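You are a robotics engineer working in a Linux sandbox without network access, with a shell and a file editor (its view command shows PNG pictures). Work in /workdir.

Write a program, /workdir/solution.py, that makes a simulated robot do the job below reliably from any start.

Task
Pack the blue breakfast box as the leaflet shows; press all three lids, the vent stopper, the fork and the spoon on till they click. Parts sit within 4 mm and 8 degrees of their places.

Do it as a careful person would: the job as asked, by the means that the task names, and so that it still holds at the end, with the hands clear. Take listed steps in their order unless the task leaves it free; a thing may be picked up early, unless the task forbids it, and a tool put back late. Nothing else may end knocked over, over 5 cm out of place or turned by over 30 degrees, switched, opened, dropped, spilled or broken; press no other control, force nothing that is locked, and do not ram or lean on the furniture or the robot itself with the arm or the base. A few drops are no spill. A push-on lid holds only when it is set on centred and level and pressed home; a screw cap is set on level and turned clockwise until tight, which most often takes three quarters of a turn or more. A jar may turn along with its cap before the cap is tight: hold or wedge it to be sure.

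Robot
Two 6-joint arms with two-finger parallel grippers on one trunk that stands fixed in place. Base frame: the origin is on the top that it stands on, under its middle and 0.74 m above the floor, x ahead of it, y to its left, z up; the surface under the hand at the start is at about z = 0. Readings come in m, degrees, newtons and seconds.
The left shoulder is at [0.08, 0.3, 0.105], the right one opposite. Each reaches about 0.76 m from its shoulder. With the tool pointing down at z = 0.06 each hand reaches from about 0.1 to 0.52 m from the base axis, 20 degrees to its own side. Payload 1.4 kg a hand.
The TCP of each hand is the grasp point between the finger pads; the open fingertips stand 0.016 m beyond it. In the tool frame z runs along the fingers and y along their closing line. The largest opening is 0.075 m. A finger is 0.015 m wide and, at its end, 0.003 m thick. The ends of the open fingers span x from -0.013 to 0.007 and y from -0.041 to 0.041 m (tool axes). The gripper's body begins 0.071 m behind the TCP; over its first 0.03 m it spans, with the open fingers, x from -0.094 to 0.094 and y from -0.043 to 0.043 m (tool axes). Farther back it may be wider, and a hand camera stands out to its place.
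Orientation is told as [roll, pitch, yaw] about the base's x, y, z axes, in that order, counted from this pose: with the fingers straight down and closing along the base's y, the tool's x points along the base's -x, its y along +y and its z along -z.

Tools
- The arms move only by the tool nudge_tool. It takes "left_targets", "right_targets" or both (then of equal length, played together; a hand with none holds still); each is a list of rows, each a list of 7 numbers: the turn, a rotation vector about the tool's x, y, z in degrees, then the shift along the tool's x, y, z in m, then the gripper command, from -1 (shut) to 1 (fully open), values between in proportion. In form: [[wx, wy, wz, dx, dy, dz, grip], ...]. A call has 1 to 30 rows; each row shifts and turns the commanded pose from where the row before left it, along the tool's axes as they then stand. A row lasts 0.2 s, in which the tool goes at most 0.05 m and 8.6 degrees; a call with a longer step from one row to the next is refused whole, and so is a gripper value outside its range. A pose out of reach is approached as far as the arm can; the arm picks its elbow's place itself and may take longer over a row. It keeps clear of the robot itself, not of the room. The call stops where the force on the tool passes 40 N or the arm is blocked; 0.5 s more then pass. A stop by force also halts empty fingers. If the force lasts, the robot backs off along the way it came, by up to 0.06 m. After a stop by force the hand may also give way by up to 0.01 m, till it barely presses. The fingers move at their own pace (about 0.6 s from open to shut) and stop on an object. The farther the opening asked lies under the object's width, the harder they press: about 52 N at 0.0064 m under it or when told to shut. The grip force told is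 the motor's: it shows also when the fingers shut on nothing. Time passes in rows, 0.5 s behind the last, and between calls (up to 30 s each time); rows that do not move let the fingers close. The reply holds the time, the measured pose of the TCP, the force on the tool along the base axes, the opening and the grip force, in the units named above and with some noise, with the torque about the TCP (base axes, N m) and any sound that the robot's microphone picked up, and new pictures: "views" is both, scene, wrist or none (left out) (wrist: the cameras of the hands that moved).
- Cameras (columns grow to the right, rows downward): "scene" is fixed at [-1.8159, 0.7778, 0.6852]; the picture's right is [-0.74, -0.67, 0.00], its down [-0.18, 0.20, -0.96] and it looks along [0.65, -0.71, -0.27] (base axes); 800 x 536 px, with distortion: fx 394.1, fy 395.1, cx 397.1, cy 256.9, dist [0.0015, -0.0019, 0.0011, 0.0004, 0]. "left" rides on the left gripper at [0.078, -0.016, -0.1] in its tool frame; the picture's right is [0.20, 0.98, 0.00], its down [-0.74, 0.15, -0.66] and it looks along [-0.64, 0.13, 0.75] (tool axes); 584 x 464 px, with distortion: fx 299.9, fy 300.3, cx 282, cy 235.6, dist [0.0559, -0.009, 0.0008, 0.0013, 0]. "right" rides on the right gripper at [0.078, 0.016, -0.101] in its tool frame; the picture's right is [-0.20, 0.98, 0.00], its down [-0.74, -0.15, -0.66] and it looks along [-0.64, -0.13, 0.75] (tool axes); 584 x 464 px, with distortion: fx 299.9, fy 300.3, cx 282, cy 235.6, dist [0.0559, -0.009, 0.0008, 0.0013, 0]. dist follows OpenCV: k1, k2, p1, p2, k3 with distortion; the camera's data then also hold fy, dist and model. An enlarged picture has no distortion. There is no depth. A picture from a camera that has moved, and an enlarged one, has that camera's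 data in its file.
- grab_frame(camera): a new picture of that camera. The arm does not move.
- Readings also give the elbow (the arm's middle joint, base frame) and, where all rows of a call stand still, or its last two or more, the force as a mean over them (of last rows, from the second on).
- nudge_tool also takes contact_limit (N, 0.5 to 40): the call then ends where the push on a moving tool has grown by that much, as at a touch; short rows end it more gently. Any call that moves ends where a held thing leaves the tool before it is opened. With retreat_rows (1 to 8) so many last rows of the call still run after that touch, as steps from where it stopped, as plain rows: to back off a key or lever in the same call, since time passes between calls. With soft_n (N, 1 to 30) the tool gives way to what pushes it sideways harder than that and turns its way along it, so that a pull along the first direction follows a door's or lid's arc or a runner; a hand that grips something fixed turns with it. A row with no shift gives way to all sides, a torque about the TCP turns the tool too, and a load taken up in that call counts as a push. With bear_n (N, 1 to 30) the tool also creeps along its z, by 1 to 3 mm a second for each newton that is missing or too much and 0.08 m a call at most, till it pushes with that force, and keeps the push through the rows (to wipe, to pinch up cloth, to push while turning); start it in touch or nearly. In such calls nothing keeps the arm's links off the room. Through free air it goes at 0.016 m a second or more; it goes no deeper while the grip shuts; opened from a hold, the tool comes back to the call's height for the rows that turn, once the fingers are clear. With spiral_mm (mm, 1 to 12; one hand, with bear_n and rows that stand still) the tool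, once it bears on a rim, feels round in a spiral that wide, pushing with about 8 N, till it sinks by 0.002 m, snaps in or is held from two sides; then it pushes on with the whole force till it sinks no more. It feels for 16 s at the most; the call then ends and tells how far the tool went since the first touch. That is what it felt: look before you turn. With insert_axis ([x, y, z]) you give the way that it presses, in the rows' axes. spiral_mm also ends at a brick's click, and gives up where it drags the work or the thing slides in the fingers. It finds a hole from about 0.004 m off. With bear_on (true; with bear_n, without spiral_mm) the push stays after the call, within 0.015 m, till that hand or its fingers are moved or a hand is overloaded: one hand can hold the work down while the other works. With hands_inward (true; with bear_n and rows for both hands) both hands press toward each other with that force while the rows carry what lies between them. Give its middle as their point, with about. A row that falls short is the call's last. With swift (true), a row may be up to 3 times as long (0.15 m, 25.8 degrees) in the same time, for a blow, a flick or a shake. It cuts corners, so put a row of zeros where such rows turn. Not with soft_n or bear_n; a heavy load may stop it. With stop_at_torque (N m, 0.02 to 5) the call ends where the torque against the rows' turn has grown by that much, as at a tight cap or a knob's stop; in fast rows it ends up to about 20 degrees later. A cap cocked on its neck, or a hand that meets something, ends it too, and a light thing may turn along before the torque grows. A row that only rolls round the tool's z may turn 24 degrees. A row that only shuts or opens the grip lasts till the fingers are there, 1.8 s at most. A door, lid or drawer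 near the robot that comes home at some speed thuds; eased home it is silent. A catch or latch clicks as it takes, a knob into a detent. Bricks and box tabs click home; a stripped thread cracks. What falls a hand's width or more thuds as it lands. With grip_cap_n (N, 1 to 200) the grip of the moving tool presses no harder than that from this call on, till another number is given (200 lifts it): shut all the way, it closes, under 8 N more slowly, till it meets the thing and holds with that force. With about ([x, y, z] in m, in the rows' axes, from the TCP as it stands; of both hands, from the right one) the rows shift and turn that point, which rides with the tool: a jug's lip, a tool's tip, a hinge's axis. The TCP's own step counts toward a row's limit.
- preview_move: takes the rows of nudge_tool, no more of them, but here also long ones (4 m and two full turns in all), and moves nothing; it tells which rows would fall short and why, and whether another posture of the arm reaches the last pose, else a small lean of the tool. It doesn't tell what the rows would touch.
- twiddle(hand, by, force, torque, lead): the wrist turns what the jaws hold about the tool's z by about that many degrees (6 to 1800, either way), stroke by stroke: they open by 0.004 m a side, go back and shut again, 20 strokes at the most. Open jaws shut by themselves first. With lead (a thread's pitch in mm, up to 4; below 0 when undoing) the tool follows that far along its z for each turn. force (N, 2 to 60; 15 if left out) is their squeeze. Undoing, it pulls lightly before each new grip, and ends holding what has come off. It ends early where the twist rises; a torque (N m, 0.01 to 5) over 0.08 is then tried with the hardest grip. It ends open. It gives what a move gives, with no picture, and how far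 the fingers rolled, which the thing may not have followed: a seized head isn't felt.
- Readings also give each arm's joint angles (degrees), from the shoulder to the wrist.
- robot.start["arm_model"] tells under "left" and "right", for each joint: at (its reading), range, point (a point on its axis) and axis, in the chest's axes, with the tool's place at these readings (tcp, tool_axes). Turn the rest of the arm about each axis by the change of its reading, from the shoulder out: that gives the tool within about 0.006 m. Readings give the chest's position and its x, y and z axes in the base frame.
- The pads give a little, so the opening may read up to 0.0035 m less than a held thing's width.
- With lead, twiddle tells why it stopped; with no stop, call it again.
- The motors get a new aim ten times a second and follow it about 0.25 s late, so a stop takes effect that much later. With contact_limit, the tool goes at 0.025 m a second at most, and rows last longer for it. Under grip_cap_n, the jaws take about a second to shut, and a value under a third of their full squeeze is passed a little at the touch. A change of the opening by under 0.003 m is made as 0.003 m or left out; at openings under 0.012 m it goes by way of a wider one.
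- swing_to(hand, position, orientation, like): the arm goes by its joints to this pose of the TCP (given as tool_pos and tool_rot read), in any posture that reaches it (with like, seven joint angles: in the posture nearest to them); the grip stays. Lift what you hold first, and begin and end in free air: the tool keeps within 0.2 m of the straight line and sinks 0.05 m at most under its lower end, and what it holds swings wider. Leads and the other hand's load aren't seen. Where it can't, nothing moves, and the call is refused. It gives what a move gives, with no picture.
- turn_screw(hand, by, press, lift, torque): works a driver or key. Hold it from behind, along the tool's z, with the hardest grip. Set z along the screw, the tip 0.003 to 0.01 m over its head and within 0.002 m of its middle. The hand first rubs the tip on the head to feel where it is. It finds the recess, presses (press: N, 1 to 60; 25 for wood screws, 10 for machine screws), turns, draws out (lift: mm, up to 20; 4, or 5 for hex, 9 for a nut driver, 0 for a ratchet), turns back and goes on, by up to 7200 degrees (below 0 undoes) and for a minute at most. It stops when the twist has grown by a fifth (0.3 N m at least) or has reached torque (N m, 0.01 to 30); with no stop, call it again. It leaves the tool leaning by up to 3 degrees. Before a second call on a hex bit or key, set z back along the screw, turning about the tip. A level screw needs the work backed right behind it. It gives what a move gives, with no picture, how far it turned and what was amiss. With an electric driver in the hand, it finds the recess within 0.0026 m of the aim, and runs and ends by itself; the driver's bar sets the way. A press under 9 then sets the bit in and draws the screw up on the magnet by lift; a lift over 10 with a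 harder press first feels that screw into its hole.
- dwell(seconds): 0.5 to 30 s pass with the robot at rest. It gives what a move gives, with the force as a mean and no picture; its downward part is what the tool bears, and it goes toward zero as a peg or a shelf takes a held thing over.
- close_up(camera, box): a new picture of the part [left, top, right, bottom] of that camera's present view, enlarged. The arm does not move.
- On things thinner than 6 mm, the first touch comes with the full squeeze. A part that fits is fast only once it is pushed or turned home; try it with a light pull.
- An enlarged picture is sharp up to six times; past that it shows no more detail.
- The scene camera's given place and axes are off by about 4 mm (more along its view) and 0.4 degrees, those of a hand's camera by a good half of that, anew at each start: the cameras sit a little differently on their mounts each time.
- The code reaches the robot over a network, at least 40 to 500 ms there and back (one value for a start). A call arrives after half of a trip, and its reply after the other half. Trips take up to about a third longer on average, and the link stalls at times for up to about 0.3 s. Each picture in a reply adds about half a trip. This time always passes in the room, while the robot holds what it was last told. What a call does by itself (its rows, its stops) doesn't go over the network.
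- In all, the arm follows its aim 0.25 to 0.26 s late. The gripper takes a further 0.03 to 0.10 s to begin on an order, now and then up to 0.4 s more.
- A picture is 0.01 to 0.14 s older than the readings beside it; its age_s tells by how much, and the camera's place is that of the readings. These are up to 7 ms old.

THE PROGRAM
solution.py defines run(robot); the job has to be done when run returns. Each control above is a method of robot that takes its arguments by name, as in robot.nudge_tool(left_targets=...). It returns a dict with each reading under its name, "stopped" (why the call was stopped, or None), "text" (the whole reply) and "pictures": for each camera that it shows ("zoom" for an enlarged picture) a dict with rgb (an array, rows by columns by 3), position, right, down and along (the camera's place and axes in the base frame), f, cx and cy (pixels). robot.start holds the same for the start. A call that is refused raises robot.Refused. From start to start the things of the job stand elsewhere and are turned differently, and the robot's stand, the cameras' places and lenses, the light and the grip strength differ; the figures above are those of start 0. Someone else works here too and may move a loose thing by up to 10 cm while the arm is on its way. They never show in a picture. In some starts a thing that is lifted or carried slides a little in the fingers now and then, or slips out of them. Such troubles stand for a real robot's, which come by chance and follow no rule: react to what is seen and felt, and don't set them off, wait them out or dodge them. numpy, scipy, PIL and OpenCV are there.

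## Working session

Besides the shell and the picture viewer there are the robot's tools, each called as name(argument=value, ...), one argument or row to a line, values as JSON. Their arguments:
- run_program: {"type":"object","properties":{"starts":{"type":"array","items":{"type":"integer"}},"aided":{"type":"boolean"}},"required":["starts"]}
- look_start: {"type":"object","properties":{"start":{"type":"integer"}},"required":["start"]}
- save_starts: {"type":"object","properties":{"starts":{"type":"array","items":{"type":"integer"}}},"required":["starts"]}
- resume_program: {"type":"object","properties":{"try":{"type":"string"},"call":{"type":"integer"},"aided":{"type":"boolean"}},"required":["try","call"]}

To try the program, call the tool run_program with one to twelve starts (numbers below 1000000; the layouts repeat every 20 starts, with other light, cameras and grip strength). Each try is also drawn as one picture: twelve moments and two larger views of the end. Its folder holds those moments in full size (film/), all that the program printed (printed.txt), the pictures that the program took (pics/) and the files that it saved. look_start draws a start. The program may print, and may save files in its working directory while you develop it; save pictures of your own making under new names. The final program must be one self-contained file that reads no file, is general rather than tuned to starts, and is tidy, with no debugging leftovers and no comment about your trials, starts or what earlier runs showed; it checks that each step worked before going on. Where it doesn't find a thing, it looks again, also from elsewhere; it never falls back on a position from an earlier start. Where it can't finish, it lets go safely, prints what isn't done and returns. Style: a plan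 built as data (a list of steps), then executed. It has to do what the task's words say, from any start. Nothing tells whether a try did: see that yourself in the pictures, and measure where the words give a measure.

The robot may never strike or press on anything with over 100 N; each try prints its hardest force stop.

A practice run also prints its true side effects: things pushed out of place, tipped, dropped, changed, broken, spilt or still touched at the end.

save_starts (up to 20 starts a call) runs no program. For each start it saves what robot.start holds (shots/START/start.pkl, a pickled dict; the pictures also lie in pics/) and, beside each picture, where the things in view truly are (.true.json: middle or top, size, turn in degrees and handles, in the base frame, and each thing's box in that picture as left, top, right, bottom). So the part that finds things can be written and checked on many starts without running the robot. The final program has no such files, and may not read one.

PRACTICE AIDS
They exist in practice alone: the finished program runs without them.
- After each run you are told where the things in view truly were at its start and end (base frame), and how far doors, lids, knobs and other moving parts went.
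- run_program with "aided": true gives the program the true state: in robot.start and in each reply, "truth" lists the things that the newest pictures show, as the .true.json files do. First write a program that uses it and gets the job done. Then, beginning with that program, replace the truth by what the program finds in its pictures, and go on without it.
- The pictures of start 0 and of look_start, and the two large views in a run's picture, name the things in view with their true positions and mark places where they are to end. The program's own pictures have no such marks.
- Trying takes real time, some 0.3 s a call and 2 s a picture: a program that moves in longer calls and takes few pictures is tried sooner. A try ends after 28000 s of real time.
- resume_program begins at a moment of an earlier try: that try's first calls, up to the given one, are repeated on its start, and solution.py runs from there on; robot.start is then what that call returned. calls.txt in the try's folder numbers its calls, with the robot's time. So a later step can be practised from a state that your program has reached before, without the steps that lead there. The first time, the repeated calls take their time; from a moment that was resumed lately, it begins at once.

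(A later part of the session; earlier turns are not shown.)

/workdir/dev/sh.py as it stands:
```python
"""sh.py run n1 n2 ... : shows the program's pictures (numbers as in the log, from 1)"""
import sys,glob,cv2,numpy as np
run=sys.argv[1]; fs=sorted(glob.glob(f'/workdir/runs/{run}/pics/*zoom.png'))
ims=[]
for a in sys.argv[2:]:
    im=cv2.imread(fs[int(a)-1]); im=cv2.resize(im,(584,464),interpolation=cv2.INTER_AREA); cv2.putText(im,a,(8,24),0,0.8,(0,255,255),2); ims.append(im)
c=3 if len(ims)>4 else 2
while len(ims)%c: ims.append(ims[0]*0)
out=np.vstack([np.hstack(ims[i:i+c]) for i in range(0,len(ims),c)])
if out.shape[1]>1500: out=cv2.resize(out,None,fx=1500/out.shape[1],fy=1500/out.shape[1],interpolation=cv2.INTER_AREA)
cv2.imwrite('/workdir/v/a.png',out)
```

```bash
cd /workdir; ./lg 012_start0 34 250 120| grep '^#' | grep -v -E 'press [0-9]|by feel' | grep -v -E 'sight (long|short|red|green)' | head -110
```

```text
#34/16 STEP long divider
#34/16 carry long divider left 1.93 False 10
#41/18 down -0.86 [0.2 -0.2 0 0.4 0.3 0.8]
#48/20 held long divider [0.2 0.1 -0.1 0.2 0 -0.4] m0.94 s466
#48/20 sight box [0.1 -0.1 0 1.3 0.5 -0.4] m1.00 s529
#48/20 at est(22.3 -1.5 96.7 -0.1) true(22.4 -2.3 96 0 t1)
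#52/22 held long divider [0 -0.1 0 -0.3 0 0.4] m0.98 s462
#52/22 sight box [0.1 0.2 0 -0.3 -1.7 0.1] m0.92 s632
#52/22 at est(20.3 1 86.1 0.3) true(20.1 0.5 86 0 t1)
#57/24 held long divider [0 -0.2 0 0 0 0.1] m0.99 s32
#57/24 sight box [0 0 -0.1 0 0 -0.1] m0.86 s684
#57/24 at est(22.4 0.1 27.6 0.2) true(22.2 -0.3 27 0 t0)
#57/24 down 0.584 0.796 0.693
#62/25 sight box [0 0 0.2 -0.6 0 0.6] m1.00 s341
#62/25 seated True [0 0 0.3 -0.5 0.2 0] est(21.6 0.2 26.8 0.3) true(22.2 -0.3 27 0 t0)
#62/25 STEP short divider
#62/25 carry short divider right 1.57 False 10
#70/27 down -0.736 [0.1 0.2 0 -0.7 0 0.6]
#75/28 held short divider [0 0.2 -0.1 -0.3 -0.1 -0.1] m0.94 s89
#75/28 sight box [-0.1 0 -0.3 -1.5 1 -0.1] m1.00 s229
#75/28 at est(59 2.6 92.5 0.6) true(60.3 1.4 93 0 t0)
#78/29 held short divider [0 0.1 0 -0.1 0 0] m0.97 s89
#78/29 sight box [0 0 -0.1 0.4 -0.1 -0.2] m1.00 s212
#78/29 at est(56.3 0 85.2 -0.1) true(57.6 -1 86 0 t1)
#82/30 held short divider [0 0 0 0 0.1 0] m0.81 s22
#82/30 slid? [0 0 0 0 0.1 0] m0.81 s22
#82/30 sight box [-0.2 0 0.1 -0.4 -1.4 -0.6] m0.87 s435
#82/30 at est(56.4 0.6 26.5 0) true(56.4 -0.1 27 0 t1)
#82/30 down 1.44 -0.342 -0.371
#86/31 sight box [-0.1 0 0.2 -0.5 -1.6 0.6] m1.00 s453
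#86/31 seated True [0 0 -0.6 -0.7 -1.1 0] est(56.4 0.7 26.8 -0.5) true(57.4 0 27 -1 t0)
#86/31 STEP red pot
#86/31 carry red pot left 2.72 False 10
#93/33 down -0.741 [-0.3 0.1 -0.3 0.9 -0.9 0.6]
#98/34 held red pot [0.1 -0.2 0 -0.1 0.2 1] m0.99 s192
#98/34 sight box [0.2 -0.1 0 2.7 0.1 0.6] m0.94 s263
#98/34 at est(58.1 -34.3 89.4 0) true(59 -37.1 91 0 t1)
#101/35 held red pot [0.1 -0.5 0 -0.2 0.1 0.3] m0.96 s111
#101/35 sight box [0.1 0 0 0.5 -1.1 0] m0.77 s407
#101/35 at est(56.4 -30 30.7 0) true(57.4 -32.3 32 0 t0)
#105/36 held red pot [0 -0.1 0 -0.1 0 0.1] m1.00 s53
#105/36 sight box [0.1 0 0.1 -0.3 0.1 0] m0.77 s387
#105/36 at est(58.2 -29.7 22 0) true(59.3 -32 23 0 t1)
#105/36 down 0.85 0.0661 0.0686
#109/37 sight box [-0.2 0 0 -1.4 0 0] m1.00 s357
#109/37 seated True [0 0 0 -1.6 0.4 0] est(58.5 -32.1 21.9 0) true(59.5 -33 22 0 t0)
#109/37 STEP green pot
#109/37 carry green pot right 2.18 False 10
#116/39 down 058 [-0.1 0 -0.1 -0.4 -0.2 0.1]
#121/40 held green pot [0 -0.1 0 -0.7 -0.2 1.2] m0.97 s182
#121/40 sight box [0 0 -0.1 1 2.5 0] m1.00 s201
#121/40 at est(59.6 30 88.5 0) true(60.1 27.5 90 0 t0)
#124/41 held green pot [0.1 -1.1 0 -0.4 -0.1 0.5] m0.80 s118
#124/41 slid? [0.1 -1.1 0 -0.4 -0.1 0.5] m0.80 s118
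#124/41 sight box [-0.1 0 -0.1 0 0.8 0] m0.98 s249
#124/41 at est(58.7 32.8 30.9 0) true(58.9 29.4 33 0 t0)
#128/42 held green pot [0 0.1 0 -0.2 -0.1 0.2] m0.97 s72
#128/42 sight box [0 0 0 -0.3 -0.6 -0.1] m0.84 s261
#128/42 at est(58.1 31 22.3 0) true(57.2 26.2 25 0 t1)
#128/42 down 0.36 0.436 0.448
#132/43 sight box [0 0 0.2 -1.5 -1.7 0] m1.00 s262
#132/43 seated True [0 0 0 -1.7 -3.4 0.1] est(57.2 26.7 22 0) true(57.2 26.2 22 0 t0)
#132/43 STEP red pot lid
#132/43 carry red pot lid left 1.94 False 10
#139/45 down 0.698 [0.3 0.1 0.2 -0.1 0.1 -0.7]
#144/46 held red pot lid [-0.1 0.9 0 1 -0.2 -1] m0.98 s166
#144/46 sight box [0.2 0 0.2 3.1 -0.6 0.6] m0.89 s379
#144/46 at est(57.9 -37.4 76.1 0) true(58 -37.2 75 0 t0)
#147/47 held red pot lid [0.1 -1.4 0 0.3 0.1 0.5] m0.95 s137
#147/47 sight box [0 0 -0.4 -0.6 -0.6 -0.3] m0.82 s423
#147/47 at est(57.6 -31.1 52.9 0) true(58.2 -31.1 52 0 t1)
#152/48 held red pot lid [0.1 3.1 0 -0.9 0.1 0.4] m0.99 s101
#152/48 sight box [0.1 0 0 -0.6 -0.2 -0.5] m0.79 s397
#152/48 at est(59.6 -32 45.3 0) true(60.3 -31.9 45 0 t4)
#152/48 down 1.26 8.1 8.1
#155/49 held red pot lid [0.1 0.3 0 0.1 -0.1 -0.2] m0.94 s127
#155/49 sight box [0.1 0.1 1.3 -0.2 0.4 0.4] m0.79 s412
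#155/49 at est(57.3 -34.4 53.7 0) true(57.4 -32.3 53 0 t1)
#160/50 held red pot lid [0.1 1.5 0 -0.5 0.1 0.2] m0.97 s92
#160/50 sight box [-0.1 0.1 0 -0.8 -0.1 -1] m0.77 s402
#160/50 at est(59.1 -32 45.4 0) true(59.2 -31 45 0 t2)
#160/50 down 0.672 8.26 8.27
#163/51 held red pot lid [0.1 0.2 0 0.1 0 -0.1] m0.92 s128
#163/51 sight box [-0.1 -0.1 -0.1 1 0 1.1] m0.74 s421
#163/51 at est(57.6 -32.2 52.2 0) true(58.2 -31.1 52 0 t1)
#168/52 held red pot lid [0 1.1 0 -0.3 0.1 0.1] m0.99 s90
#168/52 sight box [0.1 0.1 0 -0.3 0.3 -0.6] m0.75 s414
#168/52 at est(58.9 -31 45.2 0) true(58.1 -30.1 45 0 t2)
#168/52 down 1.14 8.02 8.02
#171/53 held red pot lid [0 0 0 0 0 0] m0.92 s132
#171/53 sight box [0.1 0 -0.2 0.1 -0.2 0.1] m0.74 s423
#171/53 at est(58.7 -32 54.6 0) true(58.2 -31.1 54 0 t1)
#176/54 held red pot lid [0 0.2 0 0 0 -0.1] m0.98 s81
#176/54 sight box [-0.1 0 0.2 0.3 -0.1 0] m0.74 s418
#176/54 at est(58 -33 45.7 0) true(57.4 -32.3 45 0 t1)
#176/54 down 0.976 8.53 8.53
#179/55 held red pot lid [0 -0.1 0 0 0 0.1] m0.93 s136
#179/55 sight box [0 0 -0.3 -0.5 -0.3 0] m0.78 s426
#179/55 at est(58.6 -31.5 55.6 0) true(58.2 -31.1 55 0 t1)
#184/56 held red pot lid [0 0.5 0 -0.1 0 0] m0.98 s82
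#184/56 sight box [0 0 0.2 -0.5 -0.1 -0.4] m0.76 s415
#184/56 at est(59.2 -31.9 45.4 0) true(59.2 -31 45 0 t1)
#184/56 down 0.817 8.23 8.22
#186/56 setback the red pot lid does not go in
#188/57 held red pot lid [-0.1 1.3 0 0 -0.2 -0.8] m0.99 s160
#188/57 sight box [0 -0.1 -0.8 0.9 0.3 0.5] m0.83 s408
#188/57 at est(60 -32.1 77.8 0) true(59.2 -31 77 0 t1)
#191/58 held red pot lid [0.1 -1 0 0.3 0.1 0.4] m0.95 s129
#191/58 sight box [-0.1 -0.1 -0.3 0.5 0 0.4] m0.76 s427
#191/58 at est(58 -32 53.3 0) true(57.4 -32.3 53 0 t1)
```

```bash
cd /workdir; ./lg 012_start0 148 168 130| grep -v '^#'; ./lg 011_start2 151 157 130; ./lg 011_start0 159 168 130 | grep -v '^#'; ./py sh.py 012_start0 41 42 47 48
```

```text
 .148 l n1 cont=15 [267 -103.2 73.4] F [4 -7 1] w46.8 g52 
 .149 l n1 cont=15 [265.2 -102.1 68.4] F [-3 6 -2] w46.8 g52 
 .150 l n2 cont=15 [264.3 -103.5 64.5] F [3 -4 9] w46.8 g52 
 .151 l n2 [264.7 -104 66.3] F [-3 3 -2] w46.8 g52 
 .153 l n1 [264.2 -103.9 74.7] F [4 -5 1] w46.8 g52 
 .154 l n1 cont=15 [263.1 -102 74.7] F [4 -6 1] w46.8 g52 
 .156 l n1 cont=15 [265.3 -103.4 73 ] F [-1 2 0] w46.8 g52 
 .157 l n1 cont=15 [265.2 -103.8 68.1] F [1 -1 1] w46.8 g52 
 .158 l n2 cont=15 [264.5 -103.9 64.3] F [-2 6 8] w46.8 g52 
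 .159 l n2 [264.1 -104.3 65.7] F [-1 5 -1] w46.8 g52 
 .161 l n1 [263.9 -104.5 73.1] F [-2 4 -1] w46.8 g52 
 .162 l n1 cont=15 [264.7 -102.4 73.3] F [4 -8 0] w46.8 g52 
 .164 l n1 cont=15 [264.3 -103.4 73.2] F [-4 7 -2] w46.8 g52 
 .165 l n1 cont=15 [264.9 -103.9 69.2] F [3 -8 0] w46.8 g52 
 .166 l n3 cont=15 [264.4 -103.7 64.4] F [-1 3 8] w46.8 g52 
 .167 l n2 [265.1 -103.6 65.7] F [-1 0 2] w46.8 g52 
#151/45 held red pot lid [0 -1.3 0 0.4 0.1 0.4] m0.96 s119
#151/45 sight box [0 -0.1 -0.2 -1.3 -1.3 0.5] m0.90 s392
#151/45 at est(59 -31 49.4 0) true(59.2 -31 49 0 t0)
 .152 l n1 cont=15 [288 -108.1 65.4] F [2 -2 1] w47 g52 
 .153 l n3 cont=15 [286.3 -109.1 56.5] F [4 -6 5] w47 g52 
#153/45 down 1.74 [0 0 -0.2 0.7 -0.6 -1.9]
 .154 l n2 [286.1 -108.8 55.6] F [0 -0 7] w47 g52 
#154/45 press 10 [-0.1 0 0 0.4 0.3 0.8]
 .155 l n2 [285.9 -108.4 55 ] F [-1 4 6] w47 g51 
#155/45 press 15 [-0.1 0 0.1 0.7 0.7 1.4]
 .156 l n2 [285.2 -108.6 54.1] F [-1 3 12] w47 g52 
#156/45 press 20 [-0.3 -0.1 0.2 1.5 0.4 2.2]
 .157 l n2 [285.7 -108 52.6] F [-2 3 14] w47 g52 {'heard': 'snap'}
#157/45 press 25 [-0.2 -0.1 0.1 1.3 1.1 3.7]
 .160 l n2 cont=15 [266.2 -94.5 71.8] F [-1 1 5] w47 g52 
 .161 l n3 cont=15 [261.3 -93.9 71.6] F [-3 5 0] w47 g52 row 3 (left hand): changed by as much as was asked; the commanded pose 
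 .162 l n2 [263.4 -94 66.7] F [-5 8 1] w47 g52 
 .163 l n2 cont=15 [265.2 -95.1 60.5] F [-1 1 8] w47 g52 
 .164 l n2 [265.3 -94.6 58.7] F [3 -6 10] w46.8 g52 
 .165 l n2 [265.2 -94.4 57.5] F [-2 3 14] w46.8 g52 
 .166 l n2 [265.5 -94.2 56.9] F [-3 2 16] w46.8 g52 
 .167 l n2 [265.5 -94.1 56.4] F [-2 1 19] w46.8 g52 
 .168 l n2 [265 -94 54.9] F [-3 2 22] w46.8 g51 {'heard': 'snap'}
Traceback (most recent call last):
 File "/workdir/dev/wrap.py", line 64, in run
 S.run(robot)
 ~~~~~^^^^^^^
 File "/tmp/sol.py", line 1492, in run
 if not packer.do(step):
 ~~~~~~~~~^^^^^^
 File "/workdir/dev/wrap.py", line 54, in saved
 return do(packer,step)
 File "/tmp/sol.py", line 1433, in do
 self.put(carry, step)
 ~~~~~~~~^^^^^^^^^^^^^
 File "/tmp/sol.py", line 1364, in put
 look()
 ~~~~^^
 File "/tmp/sol.py", line 1349, in look
 seen = self.sight(base, self.watch(arm) if watched else view)
 File "/tmp/sol.py", line 1250, in sight
 tilted = lean_of(thing.pose) > 2 * DEG and not thing.parent
 ^^^^^^^^^^
AttributeError: 'NoneType' object has no attribute 'pose'
```

View /workdir/v/a.png

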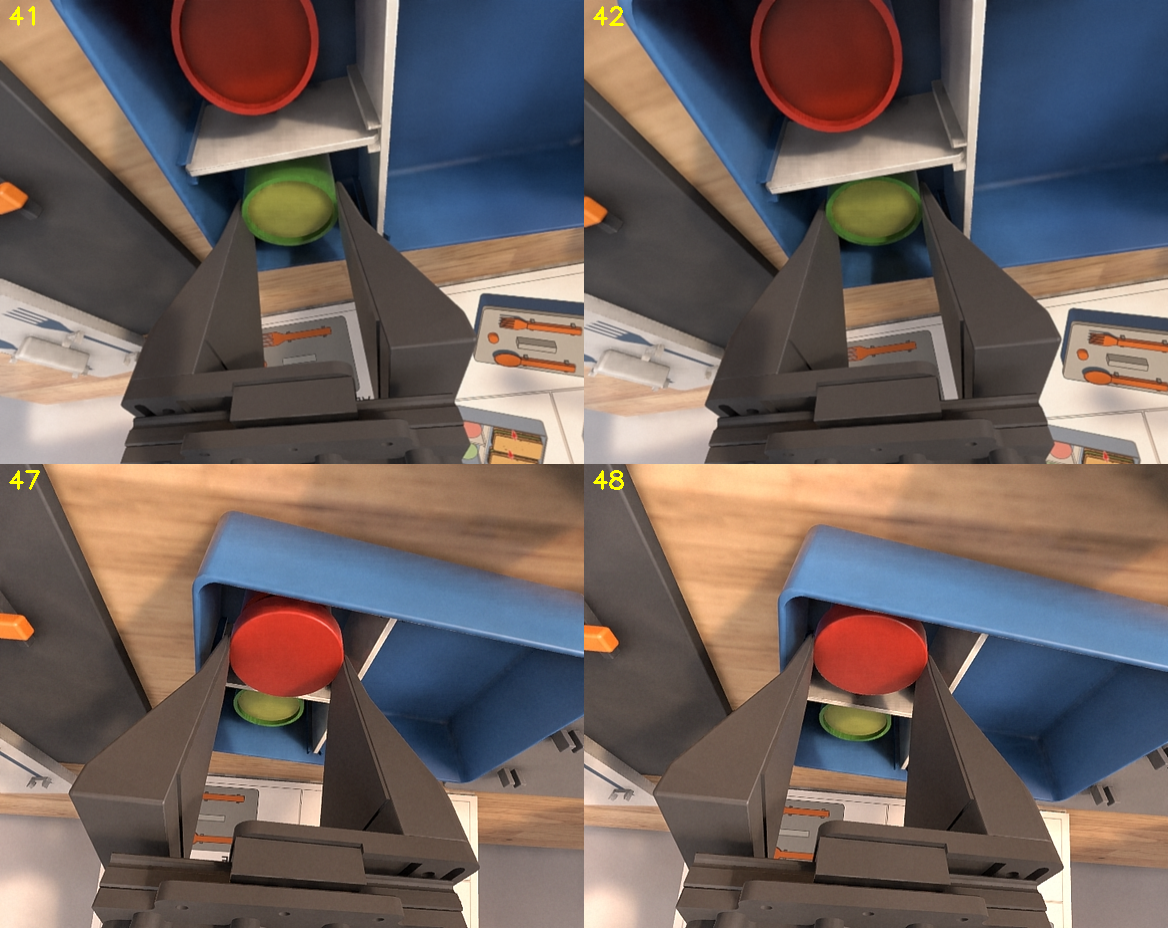

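```bash
cd /workdir; wc -l src/*.py dev/*.py; cat src/a_geom.py src/b_chain.py src/c_shape.py
```

```text
   108 src/a_geom.py
   116 src/b_chain.py
   113 src/c_shape.py
   122 src/d_parts.py
    33 src/d_tint.py
   149 src/e_view.py
    84 src/f_calib.py
   208 src/g_world.py
   187 src/h_arm.py
    90 src/i_holds.py
   280 src/j_skills.py
    58 src/k_plan.py
    39 dev/base.py
     5 dev/build.py
     6 dev/c.py
    51 dev/cal1.py
    44 dev/cal2.py
    38 dev/colstat.py
    24 dev/d1.py
    28 dev/d2.py
    38 dev/dim.py
     9 dev/ed.py
    28 dev/errfit.py
    46 dev/fing.py
    17 dev/k1.py
    16 dev/k2.py
    18 dev/k3.py
    42 dev/kin.py
    41 dev/leaf.py
    47 dev/mot.py
    43 dev/rec.py
    24 dev/rect.py
    12 dev/rp.py
    25 dev/s7.py
    57 dev/sfm.py
    11 dev/sh.py
    11 dev/sheet.py
    28 dev/surv.py
     4 dev/t1.py
     7 dev/t2.py
    31 dev/t3.py
    19 dev/t4.py
    12 dev/t5.py
     7 dev/view8.py
    64 dev/wrap.py
     9 dev/x.py
  2449 total
"""Pack the breakfast box as its leaflet shows.

Each arm first looks over the table and calibrates itself on the grain of the
wood. Parts are found by colour and measured by fitting their outlines. PLAN,
at the end of the file, lists the steps; each is checked by sight and repeated
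if its part is not in place. Lengths are in m and angles in rad, except in the
shape tables, which are in mm.
"""
from copy import copy
from dataclasses import dataclass, field
from itertools import combinations, product

import cv2
import numpy as np
from scipy.ndimage import gaussian_filter1d
from scipy.optimize import least_squares
from scipy.spatial import ConvexHull
from scipy.spatial.distance import cdist
from scipy.spatial.transform import Rotation

MM = 0.001
DEG = np.pi / 180
UP = np.array([0.0, 0.0, 1.0])


class Setback(Exception):
    """An attempt went wrong; the step may be tried again."""


# ------------------------------------------------------------------ geometry

def pose(rotation=None, position=None):
    T = np.eye(4)
    if rotation is not None:
        T[:3, :3] = rotation
    if position is not None:
        T[:3, 3] = position
    return T


def turn(vector):
    """The pose that turns by this rotation vector."""
    return pose(cv2.Rodrigues(np.array(vector, float))[0])


def shift(x=0.0, y=0.0, z=0.0):
    return pose(position=[x, y, z])


def spin(axis, angle):
    """Turns about axis 0, 1 or 2; angle may be an array."""
    angle = np.asarray(angle, float)
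    T = np.zeros(angle.shape + (4, 4))
    i, j = (axis + 1) % 3, (axis + 2) % 3
    T[..., axis, axis] = T[..., 3, 3] = 1
    T[..., i, i] = T[..., j, j] = np.cos(angle)
    T[..., j, i] = np.sin(angle)
    T[..., i, j] = -T[..., j, i]
    return T


def inverse(T):
    return np.linalg.inv(T)


def apply(T, points):
    return points @ np.swapaxes(T[..., :3, :3], -1, -2) + T[..., None, :3, 3]


def rotvec(T):
    return Rotation.from_matrix(T[..., :3, :3]).as_rotvec()


def twist(T):
    """A pose as six numbers: rotation vector and shift."""
    return np.r_[rotvec(T), T[:3, 3]]


def untwist(x):
    return shift(*x[3:]) @ turn(x[:3])


def norm(v):
    return np.linalg.norm(v, axis=-1)


def unit(v):
    return v / np.maximum(norm(v), 1e-12)[..., None]


def yaw_of(T):
    return np.arctan2(T[1, 0], T[0, 0])


def lean_of(T):
    return np.arccos(np.clip(T[2, 2], -1, 1))


def wrap(angle, period=2 * np.pi):
    return (angle + period / 2) % period - period / 2


def ramp(value, low, high):
    """0 at low, 1 at high, in proportion between."""
    return np.clip((value - low) / (high - low), 0, 1)


DOWN = spin(1, np.pi)


# ---------------------------------------------------------------- kinematics

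class Chain:
    """An arm's joints: swing, shoulder, elbow, wrist pitch, side tilt and roll."""
    STIFFNESS = np.array([300, 480, 340, 25, 25, 25])

    def __init__(self, start, hand):
        model = start['arm_model'][hand]
        real = [0, 1, 3, 4, 5, 6]
        at = np.radians(model['at'])[real]
        point = np.array(model['point'])[real] + start['chest position']
        axis = unit(np.array(model['axis'])[real])
        tool = pose(np.array(model['tool_axes']).T, np.add(model['tcp'], start['chest position']))
        side = np.sign(axis[0, 2])
        ends = (np.radians(model['range'])[real] - np.array([[0, 0, 0, 0, np.pi / 2, 0]]).T)
        self.limits = np.sort(ends * np.array([[side, 1, 1, 1, side, side]]).T, axis=1)
        self.base = np.r_[point[0, :2], point[1, 2]]
        self.offset = norm(point[1] - self.base)
        self.upper, self.fore = norm(point[2] - point[1]), norm(point[3] - point[2])
        elbow = np.arctan2(np.cross(point[2] - point[1], point[3] - point[2]) @ axis[2],
                           (point[2] - point[1]) @ (point[3] - point[2]))
        self.crank = at[2] - elbow
        wrist = point[4] + axis[4] * ((point[5] - point[4]) @ axis[4])
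        self.neck = norm(wrist - point[3])
        self.hand = shift(*(tool[:3, 3] - wrist) @ tool[:3, :3])

    def frames(self, q):
        """The frames at the shoulder, elbow, forearm's end, wrist and tool."""
        q = np.moveaxis(np.asarray(q, float), -1, 0)
        shoulder = shift(*self.base) @ spin(2, q[0]) @ shift(x=self.offset) @ spin(1, q[1])
        elbow = shoulder @ shift(z=self.upper) @ spin(1, q[2] - self.crank)
        end = elbow @ shift(z=self.fore) @ spin(1, q[3] + self.crank)
        wrist = end @ shift(z=self.neck) @ spin(0, q[4]) @ spin(2, q[5])
        return shoulder, elbow, end, wrist, wrist @ self.hand

    def forward(self, q):
        return self.frames(q)[-1]

    def solve(self, T):
        """The joint angles for tool poses; the elbow's is nan where out of reach."""
        wrist = T @ inverse(self.hand)
        p = wrist[..., :3, 3] - self.base
        swing = np.arctan2(p[..., 1], p[..., 0])
        local = spin(2, -swing) @ wrist
        tilt = -np.arcsin(np.clip(local[..., 1, 2], -1, 1))
        pitch = np.arctan2(local[..., 0, 2], local[..., 2, 2]) % (2 * np.pi)
        roll = np.arctan2(local[..., 1, 0], local[..., 1, 1])
        out = np.hypot(p[..., 0], p[..., 1]) - self.offset - self.neck * np.sin(pitch)
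        high = p[..., 2] - self.neck * np.cos(pitch)
        cos = (out ** 2 + high ** 2 - self.upper ** 2 - self.fore ** 2) / (2 * self.upper * self.fore)
        bend = np.arccos(np.where(np.abs(cos) < 1, cos, np.nan))
        shoulder = np.arctan2(out, high) - np.arctan2(self.fore * np.sin(bend), self.upper + self.fore * cos)
        elbow = bend + self.crank
        return np.stack([swing, shoulder, elbow, pitch - shoulder - elbow, tilt, roll], axis=-1)

    def wind_up(self, q, point):
        """How far beyond q the joints are aimed for each newton with which a point of the tool presses down."""
        heights = apply(self.forward(q + 1e-4 * np.eye(7, 6)), point)[:, 0, 2]
        return (heights[6] - heights[:6]) / 1e-4 / self.STIFFNESS

    def loads(self, q):
        """Gravity's torque on the shoulder, elbow, wrist pitch and side tilt, in N m."""
        shoulder, elbow, end, wrist, tool = (T[..., :3, :] for T in self.frames(q))
        masses = [(tool @ [-0.01, 0, -0.11, 1], 9), (end[..., 3], 9), (elbow[..., 3], 12)]
        joints = [(shoulder, shoulder[..., 1], 3), (elbow, elbow[..., 1], 2),
                  (end, end[..., 1], 1), (wrist, end[..., 0], 1)]
        return np.stack([sum(weight * np.cross(at - frame[..., 3], axis)[..., 2] for at, weight in masses[:n])
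                         for frame, axis, n in joints], axis=-1)


class Model:
    """Where a hand and its camera truly are, given the joint readings.

    The errors are: joint offsets, the arm's foot, the camera's mount, and the
    give and the play of the joints that carry weight.
    """
    USUAL = np.r_[np.zeros(6), 0, -0.9 * DEG, 0, 7 * MM, 0, -5 * MM, np.zeros(6), np.array([4, -4, 20, 40, 21, 7]) * DEG / 100]
    DOUBT = np.r_[np.array([1, 0.6, 0.8, 3, 2.5, 2.5, 0.25, 0.4, 0.01]) * DEG, np.array([5, 4, 3]) * MM,
                  [0.2 * DEG] * 3, np.array([1.8, 1.8, 3.5]) * MM, np.array([2, 5, 20, 20, 7, 5]) * DEG / 100]

    def __init__(self, start, hand):
        self.chain = Chain(start, hand)
        self.told_mount = inverse(read_pose(start, hand)) @ camera_pose(start['pictures'][hand])
        self.set(self.USUAL)

    def set(self, errors):
        self.errors = errors
        self.foot = shift(*self.chain.base[:2]) @ untwist(errors[6:12]) @ shift(*-self.chain.base[:2])
        self.mount = self.told_mount @ untwist(errors[12:18])

    def slack(self, q):
        loads = self.chain.loads(q)
        slack = np.zeros(np.shape(q)) + self.errors[:6]
        slack[..., 1:5] += loads * self.errors[18:22]
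        slack[..., [1, 4]] += np.tanh(10 * loads[..., [0, 3]]) * self.errors[22:]
        return slack

    def tool(self, q):
        return self.foot @ self.chain.forward(q + self.slack(q))

    def joints(self, T):
        """The readings at which the tool truly has the pose T."""
        q = self.chain.solve(inverse(self.foot) @ T)
        return q - self.slack(q - self.errors[:6])


def read_pose(reply, hand):
    angles = Rotation.from_euler('xyz', reply[hand + '_tool_rot'], degrees=True)
    return pose(angles.as_matrix(), reply[hand + '_tool_pos']) @ DOWN


def camera_pose(picture):
    u, _, v = np.linalg.svd(np.c_[picture['right'], picture['down'], picture['along']])
    return pose(u @ v, picture['position'])


# -------------------------------------------------------------------- shapes

def block(x, y, z):
    """The corners of a cuboid; each argument holds its two bounds."""
    return np.array([(a, b, c) for a in x for b in y for c in z], float)


def ring(length, width, radius, z, x=0.0, y=0.0, steps=4):
    """The outline of a rounded rectangle at height z."""
    angle = (np.arange(4)[:, None] + np.linspace(0, 1, steps + 1)).ravel() * np.pi / 2
    corner = np.repeat([[1, 1], [-1, 1], [-1, -1], [1, -1]], steps + 1, axis=0)
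    flat = corner * [length / 2 - radius, width / 2 - radius] + radius * np.c_[np.cos(angle), np.sin(angle)]
    return np.c_[flat + [x, y], np.full(len(flat), z)]


def oval(length, width, z, x=0.0, y=0.0, steps=32):
    angle = np.arange(steps) * 2 * np.pi / steps
    return np.c_[x + length / 2 * np.cos(angle), y + width / 2 * np.sin(angle), np.full(steps, z)]


def lathe(*levels, steps=32):
    """A round solid from its (diameter, height) levels."""
    return np.vstack([oval(d, d, z, steps=steps) for d, z in levels])


def prism(outline, low, high):
    return np.array([(x, y, z) for x, y, *_ in outline for z in (low, high)], float)


def bar(x, y, z, bevel):
    """A cuboid with bevelled edges."""
    inner = np.array([x, y, z]) + [bevel, -bevel]
    return np.vstack([block(*np.where(np.arange(3)[:, None] == axis, [x, y, z], inner)) for axis in range(3)])


class Shape:
    """A union of convex solids, with sample points along the edges that show.

    The edges are those of the outline solids, if these are given apart, and
    those of the loops, which are drawn on faces that look up; keep picks among them by their ends.
    A smooth shape shows no creases.
    """

    def __init__(self, solids, outline=None, loops=(), spacing=3.0, keep=None, smooth=False):
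        self.solids = [s * MM for s in solids]
        self.planes = [np.unique(ConvexHull(s).equations.round(6), axis=0) for s in self.solids]
        self.corners = np.vstack(self.solids)
        self.low, self.high = self.corners.min(0), self.corners.max(0)
        self.middle, self.radius = (self.low + self.high) / 2, norm(self.high - self.low) / 2
        edges = [(a, b, UP, UP) for loop in loops for a, b in zip(loop, np.roll(loop, 1, axis=0))]
        for solid in solids if outline is None else outline:
            hull = ConvexHull(solid)
            normal = hull.equations[:, :3]
            edges += [(*solid[np.delete(hull.simplices[i], k)], normal[i], normal[j])
                      for (i, k), j in np.ndenumerate(hull.neighbors) if i < j and normal[i] @ normal[j] < 0.9999]
        a, b, first, second = np.moveaxis(np.array([e for e in edges if not keep or keep(e[0], e[1])]), 1, 0)
        count = np.ceil(norm(b - a) / spacing).astype(int)
        edge = np.repeat(np.arange(len(a)), count)
        share = np.concatenate([(np.arange(n) + 0.5) / n for n in count if n])
        self.points = (a[edge] + share[:, None] * (b - a)[edge]) * MM
        self.tangents = unit(b - a)[edge]
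        self.faces = np.stack([first[edge], second[edge]])
        self.lengths = norm(b - a)[edge] / count[edge] * MM
        bend = (first * second).sum(1)[edge]
        self.sharp = (bend < 0.8) & (not smooth) | (bend > 0.9999)
        apart = self.points[self.sharp] - self.points[:, None]
        across = norm(np.cross(apart, self.tangents[:, None]))
        beside = (np.abs(self.tangents @ self.tangents[self.sharp].T) > 0.9) & (across > 0.6 * MM) & (across > 0.45 * norm(apart))
        self.rooms = np.where(beside, across, 1).min(1, initial=1)

    def skin(self, spacing):
        """Points all over the solids' faces, closer together on small solids."""
        points = [self.corners]
        for solid in self.solids:
            step = max(spacing, norm(np.ptp(solid, axis=0)) / 14)
            for a, b, c in solid[ConvexHull(solid).simplices]:
                count = int(max(norm(b - a), norm(c - a), norm(c - b)) / step) + 1
                shares = np.array([(i, j) for i in range(count + 1) for j in range(count + 1 - i)]) / count
                points.append(a + shares @ [b - a, c - a])
        points = np.vstack(points)
        return points[np.unique(np.round(points / spacing), axis=0, return_index=True)[1]]

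    def distance(self, points):
        """How far points lie outside; less than the truth near corners."""
        return np.min([(points @ p[:, :3].T + p[:, 3]).max(-1) for p in self.planes], axis=0)

    def hides(self, eye, points, grow):
        """Whether the shape, grown by a margin, lies between eye and each point."""
        hidden = np.zeros(len(points), bool)
        near = np.flatnonzero(norm(np.cross(unit(points - eye), self.middle - eye)) < self.radius + 2 * abs(grow))
        for p in self.planes if len(near) else ():
            start = p[:, :3] @ eye + p[:, 3] - grow
            gain = start - (points[near] @ p[:, :3].T + p[:, 3] - grow)
            crossing = start / np.where(gain == 0, 1e-12, gain)
            enter = np.where(gain >= 0, crossing, 0).max(1).clip(0)
            hidden[near] |= enter < np.where(gain < 0, crossing, 1).min(1).clip(None, 1)
        return hidden

    def edges(self, eye, blur=0.0):
        """The samples that show from eye, their outward ways, and which bound the whole shape.

        A crease that lies within the angle blur of another edge is left out.
        """
        facing = (self.faces * (eye - self.points)).sum(-1) > 0
        rim = facing[0] != facing[1]
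        shown = np.flatnonzero(rim | (facing[0] & self.sharp & (self.rooms > blur * norm(eye - self.points))))
        shown = shown[~self.hides(eye, self.points[shown], -0.2 * MM)]
        ray = self.points[shown] - eye
        outward = unit(np.cross(ray, self.tangents[shown]))
        outward *= np.where((outward * self.faces[:, shown].sum(0)).sum(1) < 0, -1, 1)[:, None]
        return shown, outward, rim[shown] & ~self.hides(eye, eye + 3 * (ray + 0.8 * MM * outward), 0)
```

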